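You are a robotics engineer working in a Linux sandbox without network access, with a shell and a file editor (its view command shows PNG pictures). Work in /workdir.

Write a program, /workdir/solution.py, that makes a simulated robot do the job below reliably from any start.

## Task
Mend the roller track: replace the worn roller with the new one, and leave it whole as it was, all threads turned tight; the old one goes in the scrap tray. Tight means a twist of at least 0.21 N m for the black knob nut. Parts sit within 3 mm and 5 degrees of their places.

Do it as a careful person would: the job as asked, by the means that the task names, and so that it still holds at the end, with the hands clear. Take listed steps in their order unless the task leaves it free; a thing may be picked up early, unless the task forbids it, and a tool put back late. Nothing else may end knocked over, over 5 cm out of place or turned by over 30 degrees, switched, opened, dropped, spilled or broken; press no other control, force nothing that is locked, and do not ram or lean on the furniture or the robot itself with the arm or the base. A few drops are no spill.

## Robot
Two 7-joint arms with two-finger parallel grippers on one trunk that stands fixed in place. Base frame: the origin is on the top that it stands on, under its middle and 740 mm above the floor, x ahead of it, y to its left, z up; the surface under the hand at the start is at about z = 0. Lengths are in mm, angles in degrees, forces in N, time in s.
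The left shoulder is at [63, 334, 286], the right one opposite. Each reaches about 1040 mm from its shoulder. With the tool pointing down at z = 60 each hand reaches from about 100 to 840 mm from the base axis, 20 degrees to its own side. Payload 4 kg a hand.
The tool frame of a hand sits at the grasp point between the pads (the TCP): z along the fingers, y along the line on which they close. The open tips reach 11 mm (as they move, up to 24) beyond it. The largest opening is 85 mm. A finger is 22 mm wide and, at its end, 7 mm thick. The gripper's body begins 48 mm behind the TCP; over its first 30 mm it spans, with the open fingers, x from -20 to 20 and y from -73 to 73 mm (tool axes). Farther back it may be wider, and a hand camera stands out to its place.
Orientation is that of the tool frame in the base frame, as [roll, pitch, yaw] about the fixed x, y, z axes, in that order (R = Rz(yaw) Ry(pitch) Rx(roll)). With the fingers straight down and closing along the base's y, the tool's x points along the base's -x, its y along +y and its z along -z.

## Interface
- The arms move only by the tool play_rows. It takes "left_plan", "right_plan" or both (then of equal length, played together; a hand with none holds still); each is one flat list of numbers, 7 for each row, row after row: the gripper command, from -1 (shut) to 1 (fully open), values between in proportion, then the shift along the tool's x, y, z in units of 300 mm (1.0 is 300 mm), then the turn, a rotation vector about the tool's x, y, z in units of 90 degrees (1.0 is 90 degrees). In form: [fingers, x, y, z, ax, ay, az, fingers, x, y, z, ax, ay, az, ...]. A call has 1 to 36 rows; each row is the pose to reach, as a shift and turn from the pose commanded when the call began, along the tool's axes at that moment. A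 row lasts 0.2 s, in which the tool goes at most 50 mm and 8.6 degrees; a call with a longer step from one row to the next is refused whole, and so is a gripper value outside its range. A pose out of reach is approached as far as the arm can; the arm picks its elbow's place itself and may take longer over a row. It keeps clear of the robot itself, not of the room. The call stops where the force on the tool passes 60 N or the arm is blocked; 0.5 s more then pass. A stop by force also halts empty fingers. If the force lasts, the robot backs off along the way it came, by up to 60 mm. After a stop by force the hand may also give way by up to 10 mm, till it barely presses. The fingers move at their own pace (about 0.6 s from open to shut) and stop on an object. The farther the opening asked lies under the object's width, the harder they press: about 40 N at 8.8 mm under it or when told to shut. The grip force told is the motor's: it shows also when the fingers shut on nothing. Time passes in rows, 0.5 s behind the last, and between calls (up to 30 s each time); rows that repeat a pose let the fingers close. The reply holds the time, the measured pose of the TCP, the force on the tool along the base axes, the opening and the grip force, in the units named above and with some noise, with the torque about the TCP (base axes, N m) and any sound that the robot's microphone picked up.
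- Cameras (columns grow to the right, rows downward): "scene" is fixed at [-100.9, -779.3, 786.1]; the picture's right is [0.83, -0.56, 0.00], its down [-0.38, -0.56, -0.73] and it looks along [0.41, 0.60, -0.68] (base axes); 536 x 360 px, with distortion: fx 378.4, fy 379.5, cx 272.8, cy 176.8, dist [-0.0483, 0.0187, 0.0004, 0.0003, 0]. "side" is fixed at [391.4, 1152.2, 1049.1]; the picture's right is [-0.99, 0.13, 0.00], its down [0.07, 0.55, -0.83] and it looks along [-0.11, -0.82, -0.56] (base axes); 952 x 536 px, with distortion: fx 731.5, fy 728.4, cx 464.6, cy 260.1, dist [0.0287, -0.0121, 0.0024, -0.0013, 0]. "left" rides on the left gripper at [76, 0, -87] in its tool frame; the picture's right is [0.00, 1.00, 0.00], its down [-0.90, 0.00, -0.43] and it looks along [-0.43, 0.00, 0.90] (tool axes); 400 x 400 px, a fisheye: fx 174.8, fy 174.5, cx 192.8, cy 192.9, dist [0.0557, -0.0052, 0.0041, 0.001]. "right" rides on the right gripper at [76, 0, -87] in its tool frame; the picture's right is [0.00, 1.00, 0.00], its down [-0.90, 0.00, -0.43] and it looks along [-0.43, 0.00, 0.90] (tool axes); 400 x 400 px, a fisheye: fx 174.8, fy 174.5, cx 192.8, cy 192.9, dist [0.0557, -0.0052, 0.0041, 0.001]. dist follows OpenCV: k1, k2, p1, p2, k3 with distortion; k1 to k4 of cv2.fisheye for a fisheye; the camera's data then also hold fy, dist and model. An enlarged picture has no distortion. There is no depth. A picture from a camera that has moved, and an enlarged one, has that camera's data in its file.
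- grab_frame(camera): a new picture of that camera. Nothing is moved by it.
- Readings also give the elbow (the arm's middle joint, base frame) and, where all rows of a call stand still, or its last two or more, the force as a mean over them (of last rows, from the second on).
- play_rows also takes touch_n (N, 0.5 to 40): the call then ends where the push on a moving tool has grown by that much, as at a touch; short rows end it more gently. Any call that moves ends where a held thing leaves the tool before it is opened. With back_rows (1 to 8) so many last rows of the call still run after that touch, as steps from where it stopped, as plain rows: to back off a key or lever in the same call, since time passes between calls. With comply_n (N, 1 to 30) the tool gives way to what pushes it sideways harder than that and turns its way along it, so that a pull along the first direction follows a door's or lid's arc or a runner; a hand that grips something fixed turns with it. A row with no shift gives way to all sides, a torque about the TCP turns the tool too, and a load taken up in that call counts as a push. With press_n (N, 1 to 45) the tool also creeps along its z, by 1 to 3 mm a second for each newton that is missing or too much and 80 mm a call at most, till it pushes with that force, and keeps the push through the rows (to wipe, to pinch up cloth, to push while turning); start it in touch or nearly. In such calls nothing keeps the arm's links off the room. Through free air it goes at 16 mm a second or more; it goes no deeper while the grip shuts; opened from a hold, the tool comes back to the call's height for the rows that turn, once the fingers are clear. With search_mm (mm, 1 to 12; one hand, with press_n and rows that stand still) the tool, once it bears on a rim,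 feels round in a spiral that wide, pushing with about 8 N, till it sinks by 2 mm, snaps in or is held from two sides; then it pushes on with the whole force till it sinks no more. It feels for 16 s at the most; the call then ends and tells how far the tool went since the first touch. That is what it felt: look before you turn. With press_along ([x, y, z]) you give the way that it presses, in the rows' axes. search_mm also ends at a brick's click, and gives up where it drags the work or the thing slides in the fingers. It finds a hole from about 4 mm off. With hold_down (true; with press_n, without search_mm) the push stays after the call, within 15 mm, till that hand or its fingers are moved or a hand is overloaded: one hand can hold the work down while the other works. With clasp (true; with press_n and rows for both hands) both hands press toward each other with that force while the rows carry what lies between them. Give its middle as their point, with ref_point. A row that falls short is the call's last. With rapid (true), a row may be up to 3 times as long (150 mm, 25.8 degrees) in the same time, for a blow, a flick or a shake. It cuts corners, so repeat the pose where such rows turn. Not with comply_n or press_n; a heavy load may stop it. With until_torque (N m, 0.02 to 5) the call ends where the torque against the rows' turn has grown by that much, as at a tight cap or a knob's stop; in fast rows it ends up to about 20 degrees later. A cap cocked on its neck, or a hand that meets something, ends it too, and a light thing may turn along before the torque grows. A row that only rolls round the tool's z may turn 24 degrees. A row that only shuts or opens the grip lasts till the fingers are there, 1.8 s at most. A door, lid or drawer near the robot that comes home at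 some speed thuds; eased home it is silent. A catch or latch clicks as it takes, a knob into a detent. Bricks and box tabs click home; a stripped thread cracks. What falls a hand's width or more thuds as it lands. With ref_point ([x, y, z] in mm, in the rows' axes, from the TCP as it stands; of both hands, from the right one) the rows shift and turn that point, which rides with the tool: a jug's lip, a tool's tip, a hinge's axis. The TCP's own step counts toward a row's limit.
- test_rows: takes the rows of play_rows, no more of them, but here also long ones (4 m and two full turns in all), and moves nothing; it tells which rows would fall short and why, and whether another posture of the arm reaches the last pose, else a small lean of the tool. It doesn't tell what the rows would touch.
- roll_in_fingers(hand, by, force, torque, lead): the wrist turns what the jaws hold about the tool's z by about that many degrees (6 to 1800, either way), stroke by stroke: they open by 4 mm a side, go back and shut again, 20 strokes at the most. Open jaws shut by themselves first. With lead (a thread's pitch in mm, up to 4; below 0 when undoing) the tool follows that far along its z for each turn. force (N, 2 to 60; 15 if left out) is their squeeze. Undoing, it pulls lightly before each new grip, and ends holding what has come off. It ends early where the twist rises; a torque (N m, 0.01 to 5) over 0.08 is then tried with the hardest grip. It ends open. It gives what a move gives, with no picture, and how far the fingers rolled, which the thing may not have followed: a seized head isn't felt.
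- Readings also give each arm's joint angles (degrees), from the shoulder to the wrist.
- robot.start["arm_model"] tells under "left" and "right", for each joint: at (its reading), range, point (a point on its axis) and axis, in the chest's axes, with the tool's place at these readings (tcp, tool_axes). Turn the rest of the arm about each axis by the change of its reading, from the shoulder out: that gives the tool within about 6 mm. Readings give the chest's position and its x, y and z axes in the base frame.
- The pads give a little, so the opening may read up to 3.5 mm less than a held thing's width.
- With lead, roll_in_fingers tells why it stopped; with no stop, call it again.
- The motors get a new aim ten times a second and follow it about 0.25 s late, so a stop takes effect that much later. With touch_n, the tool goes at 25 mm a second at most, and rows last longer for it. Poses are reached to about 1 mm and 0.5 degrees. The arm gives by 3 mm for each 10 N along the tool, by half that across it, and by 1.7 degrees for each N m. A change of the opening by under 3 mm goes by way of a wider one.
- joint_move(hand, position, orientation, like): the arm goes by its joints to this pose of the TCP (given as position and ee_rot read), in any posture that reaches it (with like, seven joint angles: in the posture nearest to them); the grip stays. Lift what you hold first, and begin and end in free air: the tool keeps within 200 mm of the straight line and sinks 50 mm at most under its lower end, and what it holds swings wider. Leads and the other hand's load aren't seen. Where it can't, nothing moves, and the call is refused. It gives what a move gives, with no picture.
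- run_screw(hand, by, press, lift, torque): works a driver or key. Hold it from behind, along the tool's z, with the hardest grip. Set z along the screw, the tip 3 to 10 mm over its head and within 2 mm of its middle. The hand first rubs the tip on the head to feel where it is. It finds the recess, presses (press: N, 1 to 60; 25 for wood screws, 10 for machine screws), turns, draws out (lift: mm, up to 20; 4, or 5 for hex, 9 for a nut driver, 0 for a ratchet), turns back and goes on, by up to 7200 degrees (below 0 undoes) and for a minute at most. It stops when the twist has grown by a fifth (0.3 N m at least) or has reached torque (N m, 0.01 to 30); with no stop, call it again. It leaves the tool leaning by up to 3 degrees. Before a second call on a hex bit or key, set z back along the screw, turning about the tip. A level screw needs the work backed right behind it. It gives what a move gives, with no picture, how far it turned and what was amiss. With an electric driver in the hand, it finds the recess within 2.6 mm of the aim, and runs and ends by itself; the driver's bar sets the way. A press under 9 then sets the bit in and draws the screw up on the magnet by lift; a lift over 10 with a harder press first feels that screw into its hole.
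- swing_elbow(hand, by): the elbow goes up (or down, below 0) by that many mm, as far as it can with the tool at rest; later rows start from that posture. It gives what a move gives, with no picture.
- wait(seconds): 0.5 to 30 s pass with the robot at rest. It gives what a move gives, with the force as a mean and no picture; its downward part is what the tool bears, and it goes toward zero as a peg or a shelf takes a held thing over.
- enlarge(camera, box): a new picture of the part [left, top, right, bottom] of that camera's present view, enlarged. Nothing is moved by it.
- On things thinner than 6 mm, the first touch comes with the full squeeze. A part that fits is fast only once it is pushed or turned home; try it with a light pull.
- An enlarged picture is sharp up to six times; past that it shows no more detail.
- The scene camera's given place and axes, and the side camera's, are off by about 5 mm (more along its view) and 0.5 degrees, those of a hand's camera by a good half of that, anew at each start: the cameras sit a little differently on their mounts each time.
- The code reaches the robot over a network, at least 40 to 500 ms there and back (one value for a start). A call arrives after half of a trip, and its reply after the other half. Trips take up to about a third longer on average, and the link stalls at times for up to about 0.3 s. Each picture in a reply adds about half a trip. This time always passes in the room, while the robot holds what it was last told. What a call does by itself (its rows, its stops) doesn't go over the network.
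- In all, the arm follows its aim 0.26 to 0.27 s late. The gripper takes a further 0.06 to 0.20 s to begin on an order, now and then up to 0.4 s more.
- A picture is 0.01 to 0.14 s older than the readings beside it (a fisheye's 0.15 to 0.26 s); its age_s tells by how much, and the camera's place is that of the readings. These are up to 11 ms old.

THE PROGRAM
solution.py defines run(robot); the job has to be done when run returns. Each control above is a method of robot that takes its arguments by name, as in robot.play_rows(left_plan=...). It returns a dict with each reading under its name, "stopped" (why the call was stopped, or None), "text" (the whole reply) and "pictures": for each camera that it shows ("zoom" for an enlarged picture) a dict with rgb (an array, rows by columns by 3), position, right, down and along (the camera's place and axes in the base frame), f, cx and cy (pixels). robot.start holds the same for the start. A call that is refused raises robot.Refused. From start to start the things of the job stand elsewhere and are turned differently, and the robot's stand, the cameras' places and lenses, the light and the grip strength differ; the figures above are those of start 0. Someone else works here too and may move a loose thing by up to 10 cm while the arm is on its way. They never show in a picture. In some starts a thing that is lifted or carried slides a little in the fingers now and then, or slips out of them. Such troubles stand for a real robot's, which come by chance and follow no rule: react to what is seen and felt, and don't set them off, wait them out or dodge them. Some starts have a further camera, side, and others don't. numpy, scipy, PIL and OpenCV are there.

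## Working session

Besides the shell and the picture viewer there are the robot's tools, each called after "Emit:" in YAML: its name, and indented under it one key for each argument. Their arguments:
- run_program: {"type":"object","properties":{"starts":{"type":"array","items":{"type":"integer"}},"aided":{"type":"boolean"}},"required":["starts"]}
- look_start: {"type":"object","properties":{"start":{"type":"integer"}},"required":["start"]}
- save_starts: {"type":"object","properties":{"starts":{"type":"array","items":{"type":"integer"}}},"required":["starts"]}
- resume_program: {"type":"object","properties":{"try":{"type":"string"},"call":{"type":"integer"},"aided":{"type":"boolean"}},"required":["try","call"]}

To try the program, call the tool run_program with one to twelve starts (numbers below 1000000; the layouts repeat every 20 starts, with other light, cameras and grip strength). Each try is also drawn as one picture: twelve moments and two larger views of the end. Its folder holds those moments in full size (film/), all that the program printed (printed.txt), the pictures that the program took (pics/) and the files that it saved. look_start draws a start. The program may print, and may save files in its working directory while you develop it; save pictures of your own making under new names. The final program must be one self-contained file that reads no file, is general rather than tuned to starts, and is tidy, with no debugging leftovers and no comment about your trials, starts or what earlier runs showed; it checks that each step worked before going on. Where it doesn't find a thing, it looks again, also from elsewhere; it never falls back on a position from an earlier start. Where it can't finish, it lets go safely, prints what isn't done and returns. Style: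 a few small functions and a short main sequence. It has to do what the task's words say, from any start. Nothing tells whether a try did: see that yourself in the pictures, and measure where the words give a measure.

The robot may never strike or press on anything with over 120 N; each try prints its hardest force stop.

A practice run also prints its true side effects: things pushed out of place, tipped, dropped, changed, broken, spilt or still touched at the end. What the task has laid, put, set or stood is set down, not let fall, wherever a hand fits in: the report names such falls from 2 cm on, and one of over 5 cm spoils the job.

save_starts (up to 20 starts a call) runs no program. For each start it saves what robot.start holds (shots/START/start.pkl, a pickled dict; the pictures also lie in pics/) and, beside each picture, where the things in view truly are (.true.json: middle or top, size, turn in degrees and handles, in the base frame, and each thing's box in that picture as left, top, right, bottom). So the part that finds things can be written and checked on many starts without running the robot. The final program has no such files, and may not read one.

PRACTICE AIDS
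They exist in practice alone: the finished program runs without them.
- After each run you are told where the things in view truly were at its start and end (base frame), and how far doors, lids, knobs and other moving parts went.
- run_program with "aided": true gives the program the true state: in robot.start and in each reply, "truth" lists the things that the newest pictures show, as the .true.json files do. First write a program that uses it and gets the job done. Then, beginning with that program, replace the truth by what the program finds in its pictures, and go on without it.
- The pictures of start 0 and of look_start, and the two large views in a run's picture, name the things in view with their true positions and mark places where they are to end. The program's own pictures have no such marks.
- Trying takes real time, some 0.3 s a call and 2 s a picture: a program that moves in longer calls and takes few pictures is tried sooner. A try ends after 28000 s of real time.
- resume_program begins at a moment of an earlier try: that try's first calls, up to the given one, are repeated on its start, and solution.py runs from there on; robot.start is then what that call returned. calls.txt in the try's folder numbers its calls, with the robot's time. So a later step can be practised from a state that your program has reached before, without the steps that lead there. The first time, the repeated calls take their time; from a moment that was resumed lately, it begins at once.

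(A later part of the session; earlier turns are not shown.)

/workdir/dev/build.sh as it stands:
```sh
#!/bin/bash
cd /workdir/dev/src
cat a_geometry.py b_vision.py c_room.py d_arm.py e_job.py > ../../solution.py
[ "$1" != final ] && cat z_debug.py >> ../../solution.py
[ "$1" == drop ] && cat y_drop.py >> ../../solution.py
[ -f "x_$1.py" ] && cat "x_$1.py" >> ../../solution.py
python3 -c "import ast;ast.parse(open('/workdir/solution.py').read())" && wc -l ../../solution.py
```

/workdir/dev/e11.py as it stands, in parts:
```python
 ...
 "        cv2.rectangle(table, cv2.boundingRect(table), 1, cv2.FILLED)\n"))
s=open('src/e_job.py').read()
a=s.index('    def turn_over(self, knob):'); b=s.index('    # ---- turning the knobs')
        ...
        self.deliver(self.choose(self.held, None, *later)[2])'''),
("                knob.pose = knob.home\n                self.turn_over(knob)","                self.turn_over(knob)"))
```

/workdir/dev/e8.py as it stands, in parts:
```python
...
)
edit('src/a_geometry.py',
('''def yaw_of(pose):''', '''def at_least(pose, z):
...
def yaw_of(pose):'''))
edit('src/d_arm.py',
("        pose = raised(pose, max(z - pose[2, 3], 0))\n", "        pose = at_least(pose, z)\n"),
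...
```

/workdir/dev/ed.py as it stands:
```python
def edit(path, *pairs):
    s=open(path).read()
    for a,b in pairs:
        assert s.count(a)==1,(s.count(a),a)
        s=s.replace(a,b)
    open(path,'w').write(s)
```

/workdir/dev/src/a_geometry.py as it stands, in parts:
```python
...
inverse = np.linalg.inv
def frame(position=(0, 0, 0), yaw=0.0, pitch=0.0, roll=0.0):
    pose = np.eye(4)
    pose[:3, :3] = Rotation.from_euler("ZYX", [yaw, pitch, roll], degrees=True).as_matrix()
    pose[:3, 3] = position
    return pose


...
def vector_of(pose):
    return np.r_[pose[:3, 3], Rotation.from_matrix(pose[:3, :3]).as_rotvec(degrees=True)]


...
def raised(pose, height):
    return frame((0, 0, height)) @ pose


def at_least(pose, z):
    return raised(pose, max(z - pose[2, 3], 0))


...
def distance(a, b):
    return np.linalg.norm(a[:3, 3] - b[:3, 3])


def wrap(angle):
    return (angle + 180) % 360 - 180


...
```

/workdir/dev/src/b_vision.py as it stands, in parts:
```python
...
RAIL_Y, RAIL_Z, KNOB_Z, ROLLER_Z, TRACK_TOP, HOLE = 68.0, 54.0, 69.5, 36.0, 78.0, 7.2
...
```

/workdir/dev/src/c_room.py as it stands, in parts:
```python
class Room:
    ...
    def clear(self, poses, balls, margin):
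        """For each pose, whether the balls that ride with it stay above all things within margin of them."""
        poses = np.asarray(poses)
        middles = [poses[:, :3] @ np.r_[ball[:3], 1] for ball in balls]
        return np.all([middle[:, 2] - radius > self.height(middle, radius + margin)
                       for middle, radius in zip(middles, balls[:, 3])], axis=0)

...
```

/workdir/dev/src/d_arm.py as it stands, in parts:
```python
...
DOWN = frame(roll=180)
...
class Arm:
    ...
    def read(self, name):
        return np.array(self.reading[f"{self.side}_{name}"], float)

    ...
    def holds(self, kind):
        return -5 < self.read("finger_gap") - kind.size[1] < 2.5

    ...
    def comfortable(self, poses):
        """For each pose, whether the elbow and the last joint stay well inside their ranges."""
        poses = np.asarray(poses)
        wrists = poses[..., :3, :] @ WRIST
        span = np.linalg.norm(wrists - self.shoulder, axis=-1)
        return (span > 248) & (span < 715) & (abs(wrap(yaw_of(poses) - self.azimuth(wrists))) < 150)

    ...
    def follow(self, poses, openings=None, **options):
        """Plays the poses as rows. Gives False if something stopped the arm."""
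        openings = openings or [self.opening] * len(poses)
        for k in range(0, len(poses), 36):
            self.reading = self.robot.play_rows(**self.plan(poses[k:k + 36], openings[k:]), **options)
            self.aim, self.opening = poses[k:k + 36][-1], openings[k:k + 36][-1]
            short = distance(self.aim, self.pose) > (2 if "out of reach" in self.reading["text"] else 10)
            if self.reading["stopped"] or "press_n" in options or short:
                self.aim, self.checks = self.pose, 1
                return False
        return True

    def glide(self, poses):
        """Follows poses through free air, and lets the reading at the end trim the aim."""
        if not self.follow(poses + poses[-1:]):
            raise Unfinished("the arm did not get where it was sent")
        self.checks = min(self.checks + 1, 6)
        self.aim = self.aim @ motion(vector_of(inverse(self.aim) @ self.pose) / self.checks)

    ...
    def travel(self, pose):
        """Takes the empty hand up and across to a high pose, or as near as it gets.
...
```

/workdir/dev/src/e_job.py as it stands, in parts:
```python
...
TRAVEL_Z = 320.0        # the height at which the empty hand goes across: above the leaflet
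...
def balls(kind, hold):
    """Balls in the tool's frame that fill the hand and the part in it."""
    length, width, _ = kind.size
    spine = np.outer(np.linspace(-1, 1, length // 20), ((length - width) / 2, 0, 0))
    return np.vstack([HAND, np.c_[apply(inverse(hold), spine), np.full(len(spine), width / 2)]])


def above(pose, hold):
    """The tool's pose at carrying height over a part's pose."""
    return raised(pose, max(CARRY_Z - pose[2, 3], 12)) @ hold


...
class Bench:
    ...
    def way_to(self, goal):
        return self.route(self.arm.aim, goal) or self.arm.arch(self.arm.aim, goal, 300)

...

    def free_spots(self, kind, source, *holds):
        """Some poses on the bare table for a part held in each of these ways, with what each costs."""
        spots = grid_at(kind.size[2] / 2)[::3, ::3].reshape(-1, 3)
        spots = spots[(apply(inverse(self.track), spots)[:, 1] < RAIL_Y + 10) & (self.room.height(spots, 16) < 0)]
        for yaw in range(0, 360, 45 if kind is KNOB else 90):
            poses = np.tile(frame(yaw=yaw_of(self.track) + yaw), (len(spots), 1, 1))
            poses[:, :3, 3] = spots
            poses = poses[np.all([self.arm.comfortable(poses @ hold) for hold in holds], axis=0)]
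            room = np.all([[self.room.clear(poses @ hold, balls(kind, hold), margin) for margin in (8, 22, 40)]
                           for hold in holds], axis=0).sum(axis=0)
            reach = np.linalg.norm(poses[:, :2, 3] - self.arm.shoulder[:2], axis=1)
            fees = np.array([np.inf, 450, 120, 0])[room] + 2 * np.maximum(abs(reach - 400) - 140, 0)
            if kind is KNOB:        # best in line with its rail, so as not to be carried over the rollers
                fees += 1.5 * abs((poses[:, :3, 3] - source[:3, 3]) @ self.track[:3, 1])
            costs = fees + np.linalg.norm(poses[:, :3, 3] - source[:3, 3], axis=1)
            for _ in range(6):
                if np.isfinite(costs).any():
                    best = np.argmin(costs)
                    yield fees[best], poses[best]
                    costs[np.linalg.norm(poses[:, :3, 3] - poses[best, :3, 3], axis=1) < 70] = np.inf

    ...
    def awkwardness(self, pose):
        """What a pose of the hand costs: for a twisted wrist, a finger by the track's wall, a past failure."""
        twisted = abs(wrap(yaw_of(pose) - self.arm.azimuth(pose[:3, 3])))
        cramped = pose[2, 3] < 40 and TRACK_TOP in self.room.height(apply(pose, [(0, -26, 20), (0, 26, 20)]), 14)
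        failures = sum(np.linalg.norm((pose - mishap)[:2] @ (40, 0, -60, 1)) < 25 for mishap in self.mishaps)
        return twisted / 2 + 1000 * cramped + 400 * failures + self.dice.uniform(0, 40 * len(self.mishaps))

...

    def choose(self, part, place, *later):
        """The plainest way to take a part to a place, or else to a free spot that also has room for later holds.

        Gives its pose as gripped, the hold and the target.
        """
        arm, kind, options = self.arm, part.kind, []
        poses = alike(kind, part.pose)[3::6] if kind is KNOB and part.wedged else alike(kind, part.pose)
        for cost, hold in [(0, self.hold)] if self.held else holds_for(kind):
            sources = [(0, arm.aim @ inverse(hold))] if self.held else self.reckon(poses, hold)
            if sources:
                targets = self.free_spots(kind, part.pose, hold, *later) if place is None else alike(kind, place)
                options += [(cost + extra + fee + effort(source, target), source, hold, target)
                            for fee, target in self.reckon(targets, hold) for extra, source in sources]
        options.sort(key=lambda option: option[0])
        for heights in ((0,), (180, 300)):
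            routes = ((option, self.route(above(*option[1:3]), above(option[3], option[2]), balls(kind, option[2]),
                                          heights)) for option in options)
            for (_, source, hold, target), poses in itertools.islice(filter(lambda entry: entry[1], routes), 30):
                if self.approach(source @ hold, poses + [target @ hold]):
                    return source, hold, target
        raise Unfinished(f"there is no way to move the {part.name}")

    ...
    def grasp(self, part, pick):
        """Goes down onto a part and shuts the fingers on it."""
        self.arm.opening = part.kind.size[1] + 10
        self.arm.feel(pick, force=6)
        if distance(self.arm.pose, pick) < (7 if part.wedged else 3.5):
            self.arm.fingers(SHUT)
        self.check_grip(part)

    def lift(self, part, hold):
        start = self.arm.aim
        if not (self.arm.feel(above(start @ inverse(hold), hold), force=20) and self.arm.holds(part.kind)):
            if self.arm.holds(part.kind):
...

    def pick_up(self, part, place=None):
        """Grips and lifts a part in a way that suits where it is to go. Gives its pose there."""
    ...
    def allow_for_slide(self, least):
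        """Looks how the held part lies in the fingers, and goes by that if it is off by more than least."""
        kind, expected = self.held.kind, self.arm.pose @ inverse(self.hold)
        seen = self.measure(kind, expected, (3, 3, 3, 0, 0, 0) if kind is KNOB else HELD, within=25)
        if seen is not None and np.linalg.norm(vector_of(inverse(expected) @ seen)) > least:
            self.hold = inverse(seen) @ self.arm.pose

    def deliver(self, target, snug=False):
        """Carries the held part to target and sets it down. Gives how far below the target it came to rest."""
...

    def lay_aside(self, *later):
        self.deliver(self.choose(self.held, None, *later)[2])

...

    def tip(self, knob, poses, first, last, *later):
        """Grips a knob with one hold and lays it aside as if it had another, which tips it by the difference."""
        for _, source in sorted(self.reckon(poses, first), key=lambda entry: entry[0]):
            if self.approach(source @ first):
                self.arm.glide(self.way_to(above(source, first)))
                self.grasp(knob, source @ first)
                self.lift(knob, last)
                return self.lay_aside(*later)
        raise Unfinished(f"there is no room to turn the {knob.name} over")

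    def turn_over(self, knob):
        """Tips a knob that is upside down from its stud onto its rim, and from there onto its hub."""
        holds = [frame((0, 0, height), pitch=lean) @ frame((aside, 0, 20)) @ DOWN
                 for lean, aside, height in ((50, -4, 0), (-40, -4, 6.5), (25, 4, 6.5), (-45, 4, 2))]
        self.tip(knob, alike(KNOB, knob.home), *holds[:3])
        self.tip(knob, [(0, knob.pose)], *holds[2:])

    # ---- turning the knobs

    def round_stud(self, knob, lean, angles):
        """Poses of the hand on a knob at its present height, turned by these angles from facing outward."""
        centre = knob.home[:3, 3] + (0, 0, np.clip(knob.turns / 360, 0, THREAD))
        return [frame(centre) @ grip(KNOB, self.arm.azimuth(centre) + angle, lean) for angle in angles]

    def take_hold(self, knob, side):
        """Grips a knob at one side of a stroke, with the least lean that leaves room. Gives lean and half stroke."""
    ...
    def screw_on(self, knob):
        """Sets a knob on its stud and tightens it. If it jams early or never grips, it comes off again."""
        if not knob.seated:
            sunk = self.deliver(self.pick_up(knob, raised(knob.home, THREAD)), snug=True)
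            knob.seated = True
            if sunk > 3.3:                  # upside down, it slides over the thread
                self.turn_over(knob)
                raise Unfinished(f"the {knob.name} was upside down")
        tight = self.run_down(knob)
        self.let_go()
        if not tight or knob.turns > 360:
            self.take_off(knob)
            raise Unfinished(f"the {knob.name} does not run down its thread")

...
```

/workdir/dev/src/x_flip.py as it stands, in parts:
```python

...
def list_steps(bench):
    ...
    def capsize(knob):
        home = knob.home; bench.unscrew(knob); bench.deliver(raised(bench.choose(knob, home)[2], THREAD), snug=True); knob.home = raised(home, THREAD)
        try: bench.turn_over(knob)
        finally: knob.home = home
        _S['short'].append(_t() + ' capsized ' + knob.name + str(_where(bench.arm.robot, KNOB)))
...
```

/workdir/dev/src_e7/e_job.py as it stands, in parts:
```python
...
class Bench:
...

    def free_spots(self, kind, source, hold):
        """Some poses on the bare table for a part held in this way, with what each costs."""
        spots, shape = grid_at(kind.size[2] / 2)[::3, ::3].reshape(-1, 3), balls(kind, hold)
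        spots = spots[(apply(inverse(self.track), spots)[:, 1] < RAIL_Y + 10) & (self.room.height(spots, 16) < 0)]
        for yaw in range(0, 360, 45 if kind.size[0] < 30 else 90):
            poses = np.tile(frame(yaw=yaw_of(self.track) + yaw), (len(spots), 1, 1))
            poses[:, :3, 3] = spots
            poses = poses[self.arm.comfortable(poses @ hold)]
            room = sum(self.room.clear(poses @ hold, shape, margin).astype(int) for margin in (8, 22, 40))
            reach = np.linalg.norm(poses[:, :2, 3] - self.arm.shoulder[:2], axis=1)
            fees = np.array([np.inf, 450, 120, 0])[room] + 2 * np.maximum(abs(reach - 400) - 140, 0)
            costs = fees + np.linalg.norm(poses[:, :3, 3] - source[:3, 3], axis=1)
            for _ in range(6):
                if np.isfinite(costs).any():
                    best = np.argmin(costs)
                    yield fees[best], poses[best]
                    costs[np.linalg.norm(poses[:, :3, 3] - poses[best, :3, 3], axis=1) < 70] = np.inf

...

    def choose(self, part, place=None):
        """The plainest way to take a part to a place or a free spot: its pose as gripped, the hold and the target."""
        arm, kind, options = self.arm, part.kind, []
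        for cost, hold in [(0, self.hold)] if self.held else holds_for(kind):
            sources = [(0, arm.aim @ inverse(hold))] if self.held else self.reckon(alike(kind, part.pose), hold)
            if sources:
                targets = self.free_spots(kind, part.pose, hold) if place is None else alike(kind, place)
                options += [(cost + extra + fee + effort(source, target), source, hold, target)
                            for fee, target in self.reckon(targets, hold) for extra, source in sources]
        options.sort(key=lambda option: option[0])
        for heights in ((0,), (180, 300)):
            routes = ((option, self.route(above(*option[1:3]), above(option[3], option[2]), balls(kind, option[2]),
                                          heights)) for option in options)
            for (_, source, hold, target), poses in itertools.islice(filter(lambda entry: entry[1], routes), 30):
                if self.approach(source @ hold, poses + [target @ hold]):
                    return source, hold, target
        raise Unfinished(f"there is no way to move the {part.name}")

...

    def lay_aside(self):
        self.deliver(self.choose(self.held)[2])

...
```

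```bash
cd /workdir/runs; f() { grep -v ' twist \|take_posture.*True\|until_torque' $1/log.txt | awk -v a=$2 -v b=$3 '$1>=a && $1<=b' | cut -c1-330; }; f 032_start503 150 460 | grep -v ' fit v\|> recover\|lower '
```

```text
 162.0    f 5 ['touch_n'] [172.  -59.6 119.  207.5   0.1  -0. ] lag [-0.1  0.  -0.5] F [-0.9, 0.7, -0.8] Tz -0.01 gap 27.1 40.1 J [ 14  46 -82 128  56  59  78]  
 162.0   choose near knob pick [171.9 -59.6 118.5 207.5   0.   -0. ] place [171.9 -59.6  88.  209.6   0.   -0. ] target [ 171.9  -59.6   69.5 -150.4    0.     0. ]
 167.6    f 10 ['touch_n'] [172.3 -59.9  93.9 209.6   0.1   0.1] lag [-0.4  0.3 -4.9] F [-1.0, 0.6, 1.6] Tz 0.04 gap 27.2 39.7 J [ 17  48 -78 130  60  56  76] stopped in row 10 (right hand): the force on the tool changed by as much as was asked; the commanded pose now lies on the row's li 
 169.6   deliver  sunk 0.1
 169.6 > turn_over near knob 
 171.5   take_posture  ('right', False, array([178.4, -48.6, 320. ,  59.6,  50. ,  -0. ]), array([  -1.,   35., -109.,  105.,   33.,   89.,   97.]))
 177.8    f 25 [] [177.9 -50.3 321.   66.4  46.6   0.1] lag [ 0.5  1.7 -1. ] F [-0.5, -0.7, 0.8] Tz 0.0 gap 37.8 0.0 J [ 62  34  -8  76   1 117  -4]  ['right hand out of reach, approached as far as the arm can: row 25 (row 25: joint 6 at its end (1 is at the shoulder); short by 2.0 mm and 8.0 degrees)']
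 177.8   take_posture  ('right', False, array([178.4, -48.6, 320. ,  59.6,  50. ,  -0. ]), array([ 62.,  34.,  -8.,  76.,   1., 117.,  -4.]))
 182.3    f 5 ['touch_n'] [178.2 -48.3  91.8  59.5  50.2  -0.2] lag [ 0.2 -0.3 -0.4] F [-0.5, -0.3, 0.7] Tz -0.04 gap 37.8 0.1 J [60 55 -6 86  0 90 -6]  
 184.7    f 5 ['touch_n'] [177.6 -47.1  98.1  59.7  50.8  -0.1] lag [ 0.8 -1.5 17.8] F [-0.3, 2.1, 15.0] Tz 0.0 gap 27.9 39.8 J [60 54 -6 85  0 91 -7] stopped in row 3 (right hand): the force on the tool changed by as much as was asked; the commanded pose now lies on the row's lin 
 185.7    f 2 ['touch_n'] [178.2 -49.5  88.4  59.9  50.1   0.3] lag [0.2 0.9 3. ] F [-0.6, -1.1, 7.4] Tz 0.03 gap 27.9 39.6 J [60 55 -6 86  0 89 -6]  
 185.7 !! Trouble: the near knob did not come up.
 188.7 > survey  {'wide': False}
 199.6   locate black knob nut 13 fits -> [ 171.3  -59.4   72.5 -150.4    0.     0. ] ('TRUE', [172.0, -60.0, 75.0], -30.0, 0)
 216.0    f 7 ['touch_n'] [172.2 -59.5  93.8 -72.3  -0.2  -0.1] lag [-0.3 -0.1  0.2] F [0.3, 0.6, -0.5] Tz -0.06 gap 38.5 0.1 J [  59   21  -10  131    8   29 -148]  
 217.0   take_hold near knob (0, 140)
 223.3    f 4 ['touch_n'] [172.4 -59.2 118.7 207.5  -0.2  -0.2] lag [-0.5 -0.4 -0.2] F [0.6, -0.1, -0.1] Tz 0.03 gap 28.1 39.6 J [ 16  64 -99 128  64  81  64]  
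 223.3   choose near knob pick [171.9 -59.6 118.5 207.5   0.   -0. ] place [171.9 -59.6  88.  209.6   0.   -0. ] target [ 171.9  -59.6   69.5 -150.4    0.     0. ]
 228.9    f 10 ['touch_n'] [170.  -61.3  93.2 209.7   0.2  -0.1] lag [ 0.2  0.2 -4.1] F [0.2, -0.2, 0.8] Tz -0.01 gap 28.1 39.7 J [ 17  67 -96 131  69  79  62] stopped in row 10 (right hand): the force on the tool changed by as much as was asked; the commanded pose now lies on the row's li 
 231.0   deliver  sunk 0.9
 231.0 > turn_over near knob 
 244.0    f 5 ['touch_n'] [171.9 -46.5  91.4  89.5  50.1  -0.1] lag [ 0.1 -0.3  0. ] F [0.3, -1.1, 0.0] Tz 0.02 gap 38.3 0.0 J [86 54 14 89  2 87 16]  
 246.7    f 5 ['touch_n'] [172.2 -46.8 116.2  89.5  50.   -0.1] lag [-0.2 -0.  -0.3] F [1.8, -0.1, 0.3] Tz 0.01 gap 26.7 39.6 J [86 51 14 88  3 90 16]  
 246.7   choose near knob pick [172.  -46.8 115.9  89.6  50.   -0. ] place [ 240.1 -583.9   26.7   -0.4  -40.    -0. ] target [ 256.  -584.     7.5   -0.4    0.     0. ]
 261.6    f 33 ['touch_n'] [ 240.8 -583.3   25.9   -0.3  -39.9    0. ] lag [-0.7 -0.6 -4.2] F [0.1, -0.2, -0.2] Tz 0.0 gap 26.7 39.9 J [-132   67  -56  142  -56  -12  153] stopped in row 33 (right hand): the force on the tool changed by as much as was asked; the commanded pose now lies on the row's li 
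 264.2   deliver  sunk 0.9
 278.9    f 19 ['touch_n'] [ 267.4 -583.7   30.9   -0.3   25.1    0.1] lag [ 0.7 -0.4 -0.5] F [0.1, -0.2, -0.5] Tz 0.03 gap 38.0 0.0 J [-28  43  14 112   8  46  32]  
 284.3    f 18 ['touch_n'] [ 268.3 -585.1  117.3   -0.3   25.     0.1] lag [-0.2  1.  -0.2] F [0.1, -0.2, 0.3] Tz 0.0 gap 26.0 40.3 J [-27  33  14 109  10  59  34]  
 284.3   choose near knob pick [ 268.1 -584.1  117.1   -0.4   25.    -0. ] place [ 244.7 -583.9   26.5   -0.4  -45.    -0. ] target [ 256.  -584.     7.5   -0.4    0.     0. ]
 296.2    f 33 ['touch_n'] [ 244.7 -583.7   27.4   -0.4  -45.2   -0.1] lag [-0.  -0.2 -5.9] F [-0.1, -0.6, 0.2] Tz 0.01 gap 26.0 39.7 J [-134   69  -52  141  -33   -7  136] stopped in row 33 (right hand): the force on the tool changed by as much as was asked; the commanded pose now lies on the row's li 
 299.2   deliver  sunk -1.0
 299.2 > survey  {'wide': False}
 315.9   locate black knob nut 11 fits -> [ 256.  -577.5    7.5   -0.4    0.     0. ] ('TRUE', [255.0, -584.0, 8.0], -156.0, 180)
 315.9 > screw_on near knob 
 327.2   choose near knob pick [ 256.  -577.5   26.   -30.4   -0.    -0. ] place [171.9 -59.6  94.  -30.4   0.   -0. ] target [171.9 -59.6  75.5 -30.4   0.    0. ]
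 330.0   locate black knob nut 1 fits -> [ 255.1 -584.     7.5   -0.4    0.     0. ] ('TRUE', [255.0, -584.0, 8.0], -156.0, 180)
 335.7    f 19 ['touch_n'] [ 255.2 -583.7   26.   -30.3    0.    -0.1] lag [-0.1 -0.3  0. ] F [0.0, 0.2, 0.3] Tz 0.0 gap 37.9 0.0 J [-49  33   5 130 -10  16  32]  
 341.1    f 19 ['touch_n'] [ 255.4 -584.1  119.1  -30.3   -0.1   -0.2] lag [-0.3  0.1 -0.6] F [-0.1, 0.9, -0.3] Tz -0.03 gap 27.4 39.8 J [-45  19  10 126  -5  36  28]  
 350.8    f 10 ['touch_n'] [172.4 -59.6  89.2 -30.4  -0.1   0.2] lag [-0.5  0.  -0.2] F [-0.4, 0.2, -0.2] Tz 0.0 gap 27.4 40.0 J [  66   21   -2  132    2   27 -100]  
 352.8   deliver  sunk 4.8
 352.8 > turn_over near knob 
 354.6   take_posture  ('right', False, array([178.4, -48.6, 320. ,  59.6,  50. ,  -0. ]), array([ 63.,  -2.,  -3., 106.,  -0.,  76., -97.]))
 359.2    f 18 [] [179.  -49.1 319.7  55.9  48.1  -0. ] lag [-0.6  0.5  0.3] F [0.1, 0.7, -0.7] Tz 0.05 gap 38.3 0.0 J [ 51  36 -20  75  -1 117 -17]  ['right hand out of reach, approached as far as the arm can: row 18 (row 18: joint 6 at its end (1 is at the shoulder); short by 1.0 mm and 4.0 degrees)']
 359.2   take_posture  ('right', False, array([178.4, -48.6, 320. ,  59.6,  50. ,  -0. ]), array([ 51.,  36., -20.,  75.,  -1., 117., -17.]))
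 364.0    f 7 ['touch_n'] [182.2 -42.8  84.7  57.   48.2   0.1] lag [-3.8 -5.8  0.7] F [-0.3, 0.0, 0.3] Tz 0.03 gap 38.3 0.0 J [ 53  56 -17  86   5  88 -15]  
 364.0 !! Trouble: the near knob is not in the fingers.
 365.9 > survey  {'wide': False}
 377.0   locate black knob nut 14 fits -> None None
 377.0   search_gaps  None
 377.0 > survey  {'wide': True}
 377.0   take_posture  ('right', False, array([113.4, 257.6, 320. , 154.8,   0. ,   0. ]), array([ -6., -13.,  -4., 115.,  -1.,  78.,   2.]))
 386.8    f 22 [] [130.9 243.3 319.5 151.5   0.1  -0.1] lag [-17.5  14.3   0.5] F [0.5, -0.3, 0.2] Tz 0.01 gap 38.3 0.0 J [ 68  43 -40  48  26  96  55]  ['right hand out of reach, approached as far as the arm can: row 22 (row 22: the arm would meet the other arm; short by 23.0 mm and 3.0 degrees)']
 386.8   take_posture  ('right', False, array([113.4, 257.6, 320. , 154.8,   0. ,   0. ]), array([ 68.,  43., -40.,  48.,  26.,  96.,  55.]))
 423.4   locate black knob nut 11 fits -> [180.6 -54.5  75.5 -30.4   0.    0. ] ('TRUE', [172.0, -59.0, 70.0], -155.0, 180)
 423.4 > take_off near knob 
 435.5   choose near knob pick [180.6 -54.5  94.   89.6   0.   -0. ] place [244.  160.   26.   89.6   0.   -0. ] target [244.  160.    7.5  89.6   0.    0. ]
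 438.2   locate black knob nut 15 fits -> [171.9 -50.1  75.5 -30.4   0.    0. ] ('TRUE', [172.0, -59.0, 70.0], -155.0, 180)
 443.3    f 5 ['touch_n'] [172.  -50.2  93.5  89.4   0.1  -0.1] lag [-0.1  0.1  0.5] F [0.0, 0.1, 0.3] Tz 0.0 gap 38.3 0.1 J [ 68  21  -1 130   1  29  21]  
 444.6 !! Trouble: the near knob is not in the fingers.
 447.0 > survey  {'wide': True}
```

```bash
cd /workdir/runs; f() { grep -v ' twist \|take_posture.*True\|until_torque' $1/log.txt | awk -v a=$2 -v b=$3 '$1>=a && $1<=b' | cut -c1-330; }; f 032_start506 160 440 | grep -v ' fit v\|> recover\|lower '
```

```text
 166.8    f 5 ['touch_n'] [358.5  -9.5 119.1 187.    0.1  -0. ] lag [-0.6 -0.2 -0.6] F [-0.3, -0.5, 0.3] Tz -0.01 gap 26.7 36.8 J [  7  53 -71 102  55  67  91]  
 166.8   choose far knob pick [357.9  -9.7 118.5 187.1   0.   -0. ] place [357.9  -9.7  88.  179.7   0.   -0. ] target [357.9  -9.7  69.5 179.7   0.    0. ]
 172.3    f 10 ['touch_n'] [358.4 -10.   94.5 179.8   0.2  -0. ] lag [-0.5  0.3 -5.5] F [0.7, 0.8, 0.4] Tz 0.01 gap 26.7 36.8 J [  8  54 -67 104  56  63  84] stopped in row 10 (right hand): the force on the tool changed by as much as was asked; the commanded pose now lies on the row's li 
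 174.8   deliver  sunk -0.5
 174.8 > turn_over far knob 
 176.8   take_posture  ('right', False, array([358.6,  -6. , 320. ,  59.7,  50. ,  -0. ]), array([  5.,  38., -80.,  81.,  38.,  91.,  98.]))
 181.8    f 22 [] [357.9  -6.5 320.8  86.4  39.2   0.3] lag [ 0.7  0.5 -0.8] F [-0.2, 1.0, 0.1] Tz 0.0 gap 38.5 0.0 J [ 68  44  22  52   9 117  41]  ['right hand out of reach, approached as far as the arm can: row 18 (row 18: joint 6 at its end (1 is at the shoulder); short by 0.0 mm and 5.0 degrees)']
 181.8   take_posture  ('right', False, array([358.6,  -6. , 320. ,  59.7,  50. ,  -0. ]), array([ 68.,  44.,  22.,  52.,   9., 117.,  41.]))
 184.6    f 10 [] [363.6  40.8 119.3  86.4  39.2   0.2] lag [  0.7 -39.5  -3.4] F [0.1, 0.5, -0.4] Tz 0.02 gap 38.5 0.0 J [68 61 19 56  3 99 32]  
 184.6 !! Trouble: the arm did not get where it was sent.
 186.2 > survey  {'wide': False}
 187.9    f 6 [] [360.9  40.7 270.9  86.1  38.7   0.2] lag [ 2.7  0.1 49.1] F [0.2, 0.7, 0.7] Tz -0.01 gap 38.5 0.1 J [ 70  53  28  44   2 118  40]  ['right hand out of reach, approached as far as the arm can: row 5 (row 5: joint 6 at its end (1 is at the shoulder); short by 19.0 mm and 0.0 degrees)']
 196.7   locate black knob nut 1 fits -> [357.   -9.8  75.5 179.7   0.    0. ] ('TRUE', [358.0, -10.0, 75.0], -17.0, 0)
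 210.0    f 7 ['touch_n'] [357.4 -10.5  94.6 -93.1  -0.1  -0.2] lag [ 0.5  0.8 -0.6] F [-0.1, 0.5, -0.4] Tz 0.02 gap 38.5 0.0 J [  51   33    6  106   -5   42 -135]  
 211.0   take_hold far knob (0, 140)
 217.6    f 4 ['touch_n'] [357.2  -9.7 117.2 187.1   0.1  -0.1] lag [ 0.7 -0.   1.3] F [0.1, -0.3, -0.2] Tz 0.03 gap 25.9 36.3 J [  6  54 -73 103  56  68  90]  
 217.6   choose far knob pick [357.9  -9.7 118.5 187.1   0.   -0. ] place [357.9  -9.7  88.  149.7   0.   -0. ] target [357.9  -9.7  69.5 149.7   0.    0. ]
 223.5    f 10 ['touch_n'] [357.3 -10.  101.2 150.    0.1   0.1] lag [  0.6   0.3 -12.2] F [-0.3, -0.7, -0.2] Tz -0.02 gap 25.9 37.0 J [ 10  50 -64 104  52  61  57] stopped in row 8 (right hand): the force on the tool changed by as much as was asked; the commanded pose now lies on the row's lin 
 227.9    f 3 ['press_n', 'press_along', 'search_mm'] [356.2  -9.   93.3 149.7   0.   -0. ] lag [ 1.1 -1.   7.9] F [-0.6, -1.0, 0.0] Tz -0.02 gap 25.9 37.0 J [ 10  51 -62 104  53  60  56] stopped in row 3 (right hand): it sank and bears again, or is held from two sides; the commanded pose is now the measured one 
 229.9   deliver  sunk 0.7
 229.9 > turn_over far knob 
 231.9   take_posture  ('right', False, array([358.6,  -6. , 320. ,  59.7,  50. ,  -0. ]), array([  6.,  36., -76.,  81.,  34.,  89.,  71.]))
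 236.5    f 18 [] [357.2  -7.2 321.1  81.3  37.5  -0.3] lag [ 1.4  1.2 -1.1] F [1.0, -0.3, -0.2] Tz -0.01 gap 38.9 0.0 J [ 70  45  30  52   3 118  41]  ['right hand out of reach, approached as far as the arm can: row 15 (row 15: joint 6 at its end (1 is at the shoulder); short by 2.0 mm and 8.0 degrees)']
 236.5   take_posture  ('right', False, array([358.6,  -6. , 320. ,  59.7,  50. ,  -0. ]), array([ 70.,  45.,  30.,  52.,   3., 118.,  41.]))
 241.0    f 5 ['touch_n'] [366.1   2.9  93.1  59.4  49.   -0.8] lag [-1.8 -1.6 -1.7] F [-1.2, -1.0, 2.8] Tz 0.09 gap 38.9 0.0 J [ 61  72  29  45 -12 114  21]  
 242.8    f 5 ['touch_n'] [365.4   3.2  92.8  59.8  49.1  -0.6] lag [-1.1 -1.9 23.1] F [-1.5, -4.2, -0.8] Tz 0.0 gap 26.3 36.7 J [ 61  72  29  45 -12 114  21] stopped in row 1 (right hand): the force on the tool changed by as much as was asked; the commanded pose now lies on the row's lin 
 243.7    f 1 ['touch_n'] [365.5   3.2  92.8  59.7  49.2  -0.6] lag [-1.2 -1.9 -1.4] F [0.4, 7.3, 10.6] Tz -0.16 gap 26.3 36.9 J [ 61  72  29  45 -12 115  21] stopped in row 1 (right hand): the force on the tool changed by as much as was asked; the commanded pose now lies on the row's lin 
 243.7 !! Trouble: the far knob did not come up.
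 246.3    f 2 [] [366.3   3.9 123.3  59.7  49.6  -0.2] lag [-0.8 -0.7  1.7] F [0.7, 0.0, 0.1] Tz -0.02 gap 38.0 0.1 J [ 56  69  14  43  -2 118  15]  ['right hand out of reach, approached as far as the arm can: row 2 (row 2: joint 6 at its end (1 is at the shoulder); short by 4.0 mm and 0.0 degrees)']
 246.3 > survey  {'wide': True}
 247.2    f 6 [] [366.3   3.7 130.6  59.9  49.1  -0. ] lag [ -7.2  -8.9 189.4] F [-0.3, 0.5, 0.7] Tz -0.01 gap 38.0 0.1 J [ 56  68  14  43  -2 118  15]  ['right hand out of reach, approached as far as the arm can: row 1 (row 1: joint 6 at its end (1 is at the shoulder); short by 25.0 mm and 1.0 degrees)']
 285.1   locate black knob nut 13 fits -> [357.9  -9.9  75.5 149.7   0.    0. ] ('TRUE', [358.0, -10.0, 76.0], -52.0, 0)
 310.8    f 7 ['touch_n'] [357.8 -10.4  93.3 -92.7   0.   -0.1] lag [0.1 0.7 0.7] F [-0.3, -0.8, 0.5] Tz 0.0 gap 38.0 0.0 J [  51   33    6  106   -5   42 -135]  
 311.8   take_hold far knob (0, 140)
 318.4    f 4 ['touch_n'] [357.5  -9.5 118.4 187.1   0.1  -0. ] lag [ 0.4 -0.2  0.1] F [-0.8, 0.1, -0.4] Tz 0.01 gap 27.2 37.2 J [  6  56 -76 103  59  71  88]  
 318.4   choose far knob pick [357.9  -9.7 118.5 187.1   0.   -0. ] place [357.9  -9.7  88.  179.7   0.   -0. ] target [357.9  -9.7  69.5 179.7   0.    0. ]
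 323.9    f 10 ['touch_n'] [358.6 -10.   93.2 179.5   0.   -0. ] lag [-0.7  0.3 -4.2] F [0.6, 0.2, 1.6] Tz 0.03 gap 27.2 37.1 J [  7  57 -72 104  60  67  80] stopped in row 10 (right hand): the force on the tool changed by as much as was asked; the commanded pose now lies on the row's li 
 326.5   deliver  sunk 0.8
 326.5 > turn_over far knob 
 338.2    f 5 ['touch_n'] [351.2   2.5  91.5 120.   50.1   0.1] lag [ 0.4 -1.2 -0.1] F [-0.2, 0.5, 0.4] Tz -0.02 gap 37.3 0.1 J [79 57 13 81 26 80 38]  
 340.8    f 5 ['touch_n'] [351.1   1.8 115.7 120.   50.1   0.1] lag [ 0.5 -0.5  0.2] F [-0.2, -0.1, -0.9] Tz -0.03 gap 28.0 37.0 J [79 54 13 81 27 82 39]  
 340.8 !! Trouble: there is no way to move the far knob.
 340.8   choose far knob pick [351.6   1.3 115.9 119.7  50.   -0. ] place [ 328.1 -544.1   26.7  -90.3  -40.    -0. ] target [ 328.  -560.     7.5  -90.3    0.     0. ]
 362.2    f 33 ['touch_n'] [ 326.8 -544.4   28.4  -90.3  -40.1   -0.1] lag [ 1.3  0.3 -6.7] F [-0.8, -0.4, 0.6] Tz 0.01 gap 28.0 37.2 J [ 29  56  46 141 -26  -8 -64] stopped in row 33 (right hand): the force on the tool changed by as much as was asked; the commanded pose now lies on the row's li 
 365.1   deliver  sunk -1.7
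 365.1 > survey  {'wide': True}
 410.0   locate black knob nut 11 fits -> [ 330.7 -556.1    7.5  -90.3    0.     0. ] ('TRUE', [332.0, -560.0, 13.0], 180.0, 90)
 431.6    f 7 ['touch_n'] [357.4  -9.7  93.9 -92.9   0.2   0. ] lag [ 0.5 -0.   0.1] F [0.5, 0.0, 0.2] Tz -0.03 gap 37.9 0.1 J [  51   33    7  106   -6   41 -134]  
 433.0 !! Trouble: the far knob is not in the fingers.
 435.3 > survey  {'wide': True}
```

```bash
cd /workdir/dev; cat > e12.py <<'E'
from ed import edit
s=open('src/e_job.py').read()
a=s.index('    def tip(self, knob'); b=s.index('    # ---- turning the knobs')
s=s[:a]+'''    def turn_over(self, knob):
        """Sets a knob that is upside down on the far rail, tips it onto its rim and from there onto its hub."""
        arm, (first, last) = self.arm, (frame(pitch=lean) @ frame((0, 0, 18.5)) @ DOWN for lean in (45, -45))
        spots = [self.track @ frame((x, RAIL_Y, KNOB_Z - RAIL_Z), yaw) for x in (-65, 65) for yaw in (0, 180)]
        spot = min(spots, key=lambda spot: np.linalg.norm(spot[:3, 3] - arm.shoulder) + self.awkwardness(spot @ first))
        self.deliver(self.pick_up(knob, spot))
        for source, target in itertools.permutations((spot, raised(spot, 6.5))):
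            arm.travel(at_least(spot @ DOWN, TRAVEL_Z))
            arm.glide(self.way_to(above(source, first)))
            self.grasp(knob, source @ first)
            self.lift(knob, last)
            self.deliver(target)

'''+s[b:]
open('src/e_job.py','w').write(s)
edit('src/e_job.py',
('''    def choose(self, part, place, *later):
        """The plainest way to take a part to a place, or else to a free spot that also has room for later holds.

        Gives its pose as gripped, the hold and the target.
        """
''','''    def choose(self, part, place=None):
        """The plainest way to take a part to a place or a free spot: its pose as gripped, the hold and the target."""
'''),
("self.free_spots(kind, part.pose, hold, *later) if place","self.free_spots(kind, part.pose, hold) if place"),
('''    def lay_aside(self, *later):
        self.deliver(self.choose(self.held, None, *later)[2])''','''    def lay_aside(self):
        self.deliver(self.choose(self.held)[2])'''),
("                self.turn_over(knob)","                knob.pose = knob.home\n                self.turn_over(knob)"),
('''    def free_spots(self, kind, source, *holds):
        """Some poses on the bare table for a part held in each of these ways, with what each costs."""''',
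'''    def free_spots(self, kind, source, hold):
        """Some poses on the bare table for a part held in this way, with what each costs."""'''),
('''            poses = poses[np.all([self.arm.comfortable(poses @ hold) for hold in holds], axis=0)]
            room = np.all([[self.room.clear(poses @ hold, balls(kind, hold), margin) for margin in (8, 22, 40)]
                           for hold in holds], axis=0).sum(axis=0)
''','''            poses = poses[self.arm.comfortable(poses @ hold)]
            room = np.sum([self.room.clear(poses @ hold, balls(kind, hold), margin) for margin in (8, 22, 40)], axis=0)
'''))
edit('src/d_arm.py',
('''            short = distance(self.aim, self.pose) > (2 if "out of reach" in self.reading["text"] else 10)
''','''            short = mismatch(self.aim, self.pose) > (2 if "out of reach" in self.reading["text"] else 10)
'''))
edit('src/a_geometry.py',
('''def wrap(angle):''','''def mismatch(a, b):
    """How far two poses are apart, with a degree counting as a millimetre."""
    return np.linalg.norm(vector_of(inverse(a) @ b))


def wrap(angle):'''))
edit('src/e_job.py',("np.linalg.norm(vector_of(inverse(expected) @ seen)) > least","mismatch(expected, seen) > least"))
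E
python3 e12.py; grep -n 'free_spots' -A16 src021/e_job.py | sed -n 1,20p; sed -i 's/knob.home = raised(home, THREAD)/knob.pose = knob.home = raised(home, THREAD)/' src/x_flip.py; ./build.sh flip; awk 'length>120' src/[a-e]_*.py
```

```text
149:    def free_spots(self, kind, source, hold):
150-        """Some poses on the bare table for a part held in this way, with what each costs."""
151-        spots, shape = grid_at(kind.size[2] / 2)[::3, ::3].reshape(-1, 3), balls(kind, hold)
152-        spots = spots[(apply(inverse(self.track), spots)[:, 1] < RAIL_Y + 10) & (self.room.height(spots, 16) < 0)]
153-        for yaw in range(0, 360, 45 if kind is KNOB else 90):
154-            poses = np.tile(frame(yaw=yaw_of(self.track) + yaw), (len(spots), 1, 1))
155-            poses[:, :3, 3] = spots
156-            poses = poses[self.arm.comfortable(poses @ hold)]
157-            room = sum(self.room.clear(poses @ hold, shape, margin).astype(int) for margin in (8, 22, 40))
158-            reach = np.linalg.norm(poses[:, :2, 3] - self.arm.shoulder[:2], axis=1)
159-            fees = np.array([np.inf, 450, 120, 0])[room] + 2 * np.maximum(abs(reach - 400) - 140, 0)
160-            costs = fees + np.linalg.norm(poses[:, :3, 3] - source[:3, 3], axis=1)
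161-            for _ in range(6):
162-                if np.isfinite(costs).any():
163-                    best = np.argmin(costs)
164-                    yield fees[best], poses[best]
165-                    costs[np.linalg.norm(poses[:, :3, 3] - poses[best, :3, 3], axis=1) < 70] = np.inf
--
188:                targets = self.free_spots(kind, part.pose, hold) if place is None else alike(kind, place)
189-                options += [(cost + extra + fee + effort(source, target), source, hold, target)
1151 ../../solution.py
```

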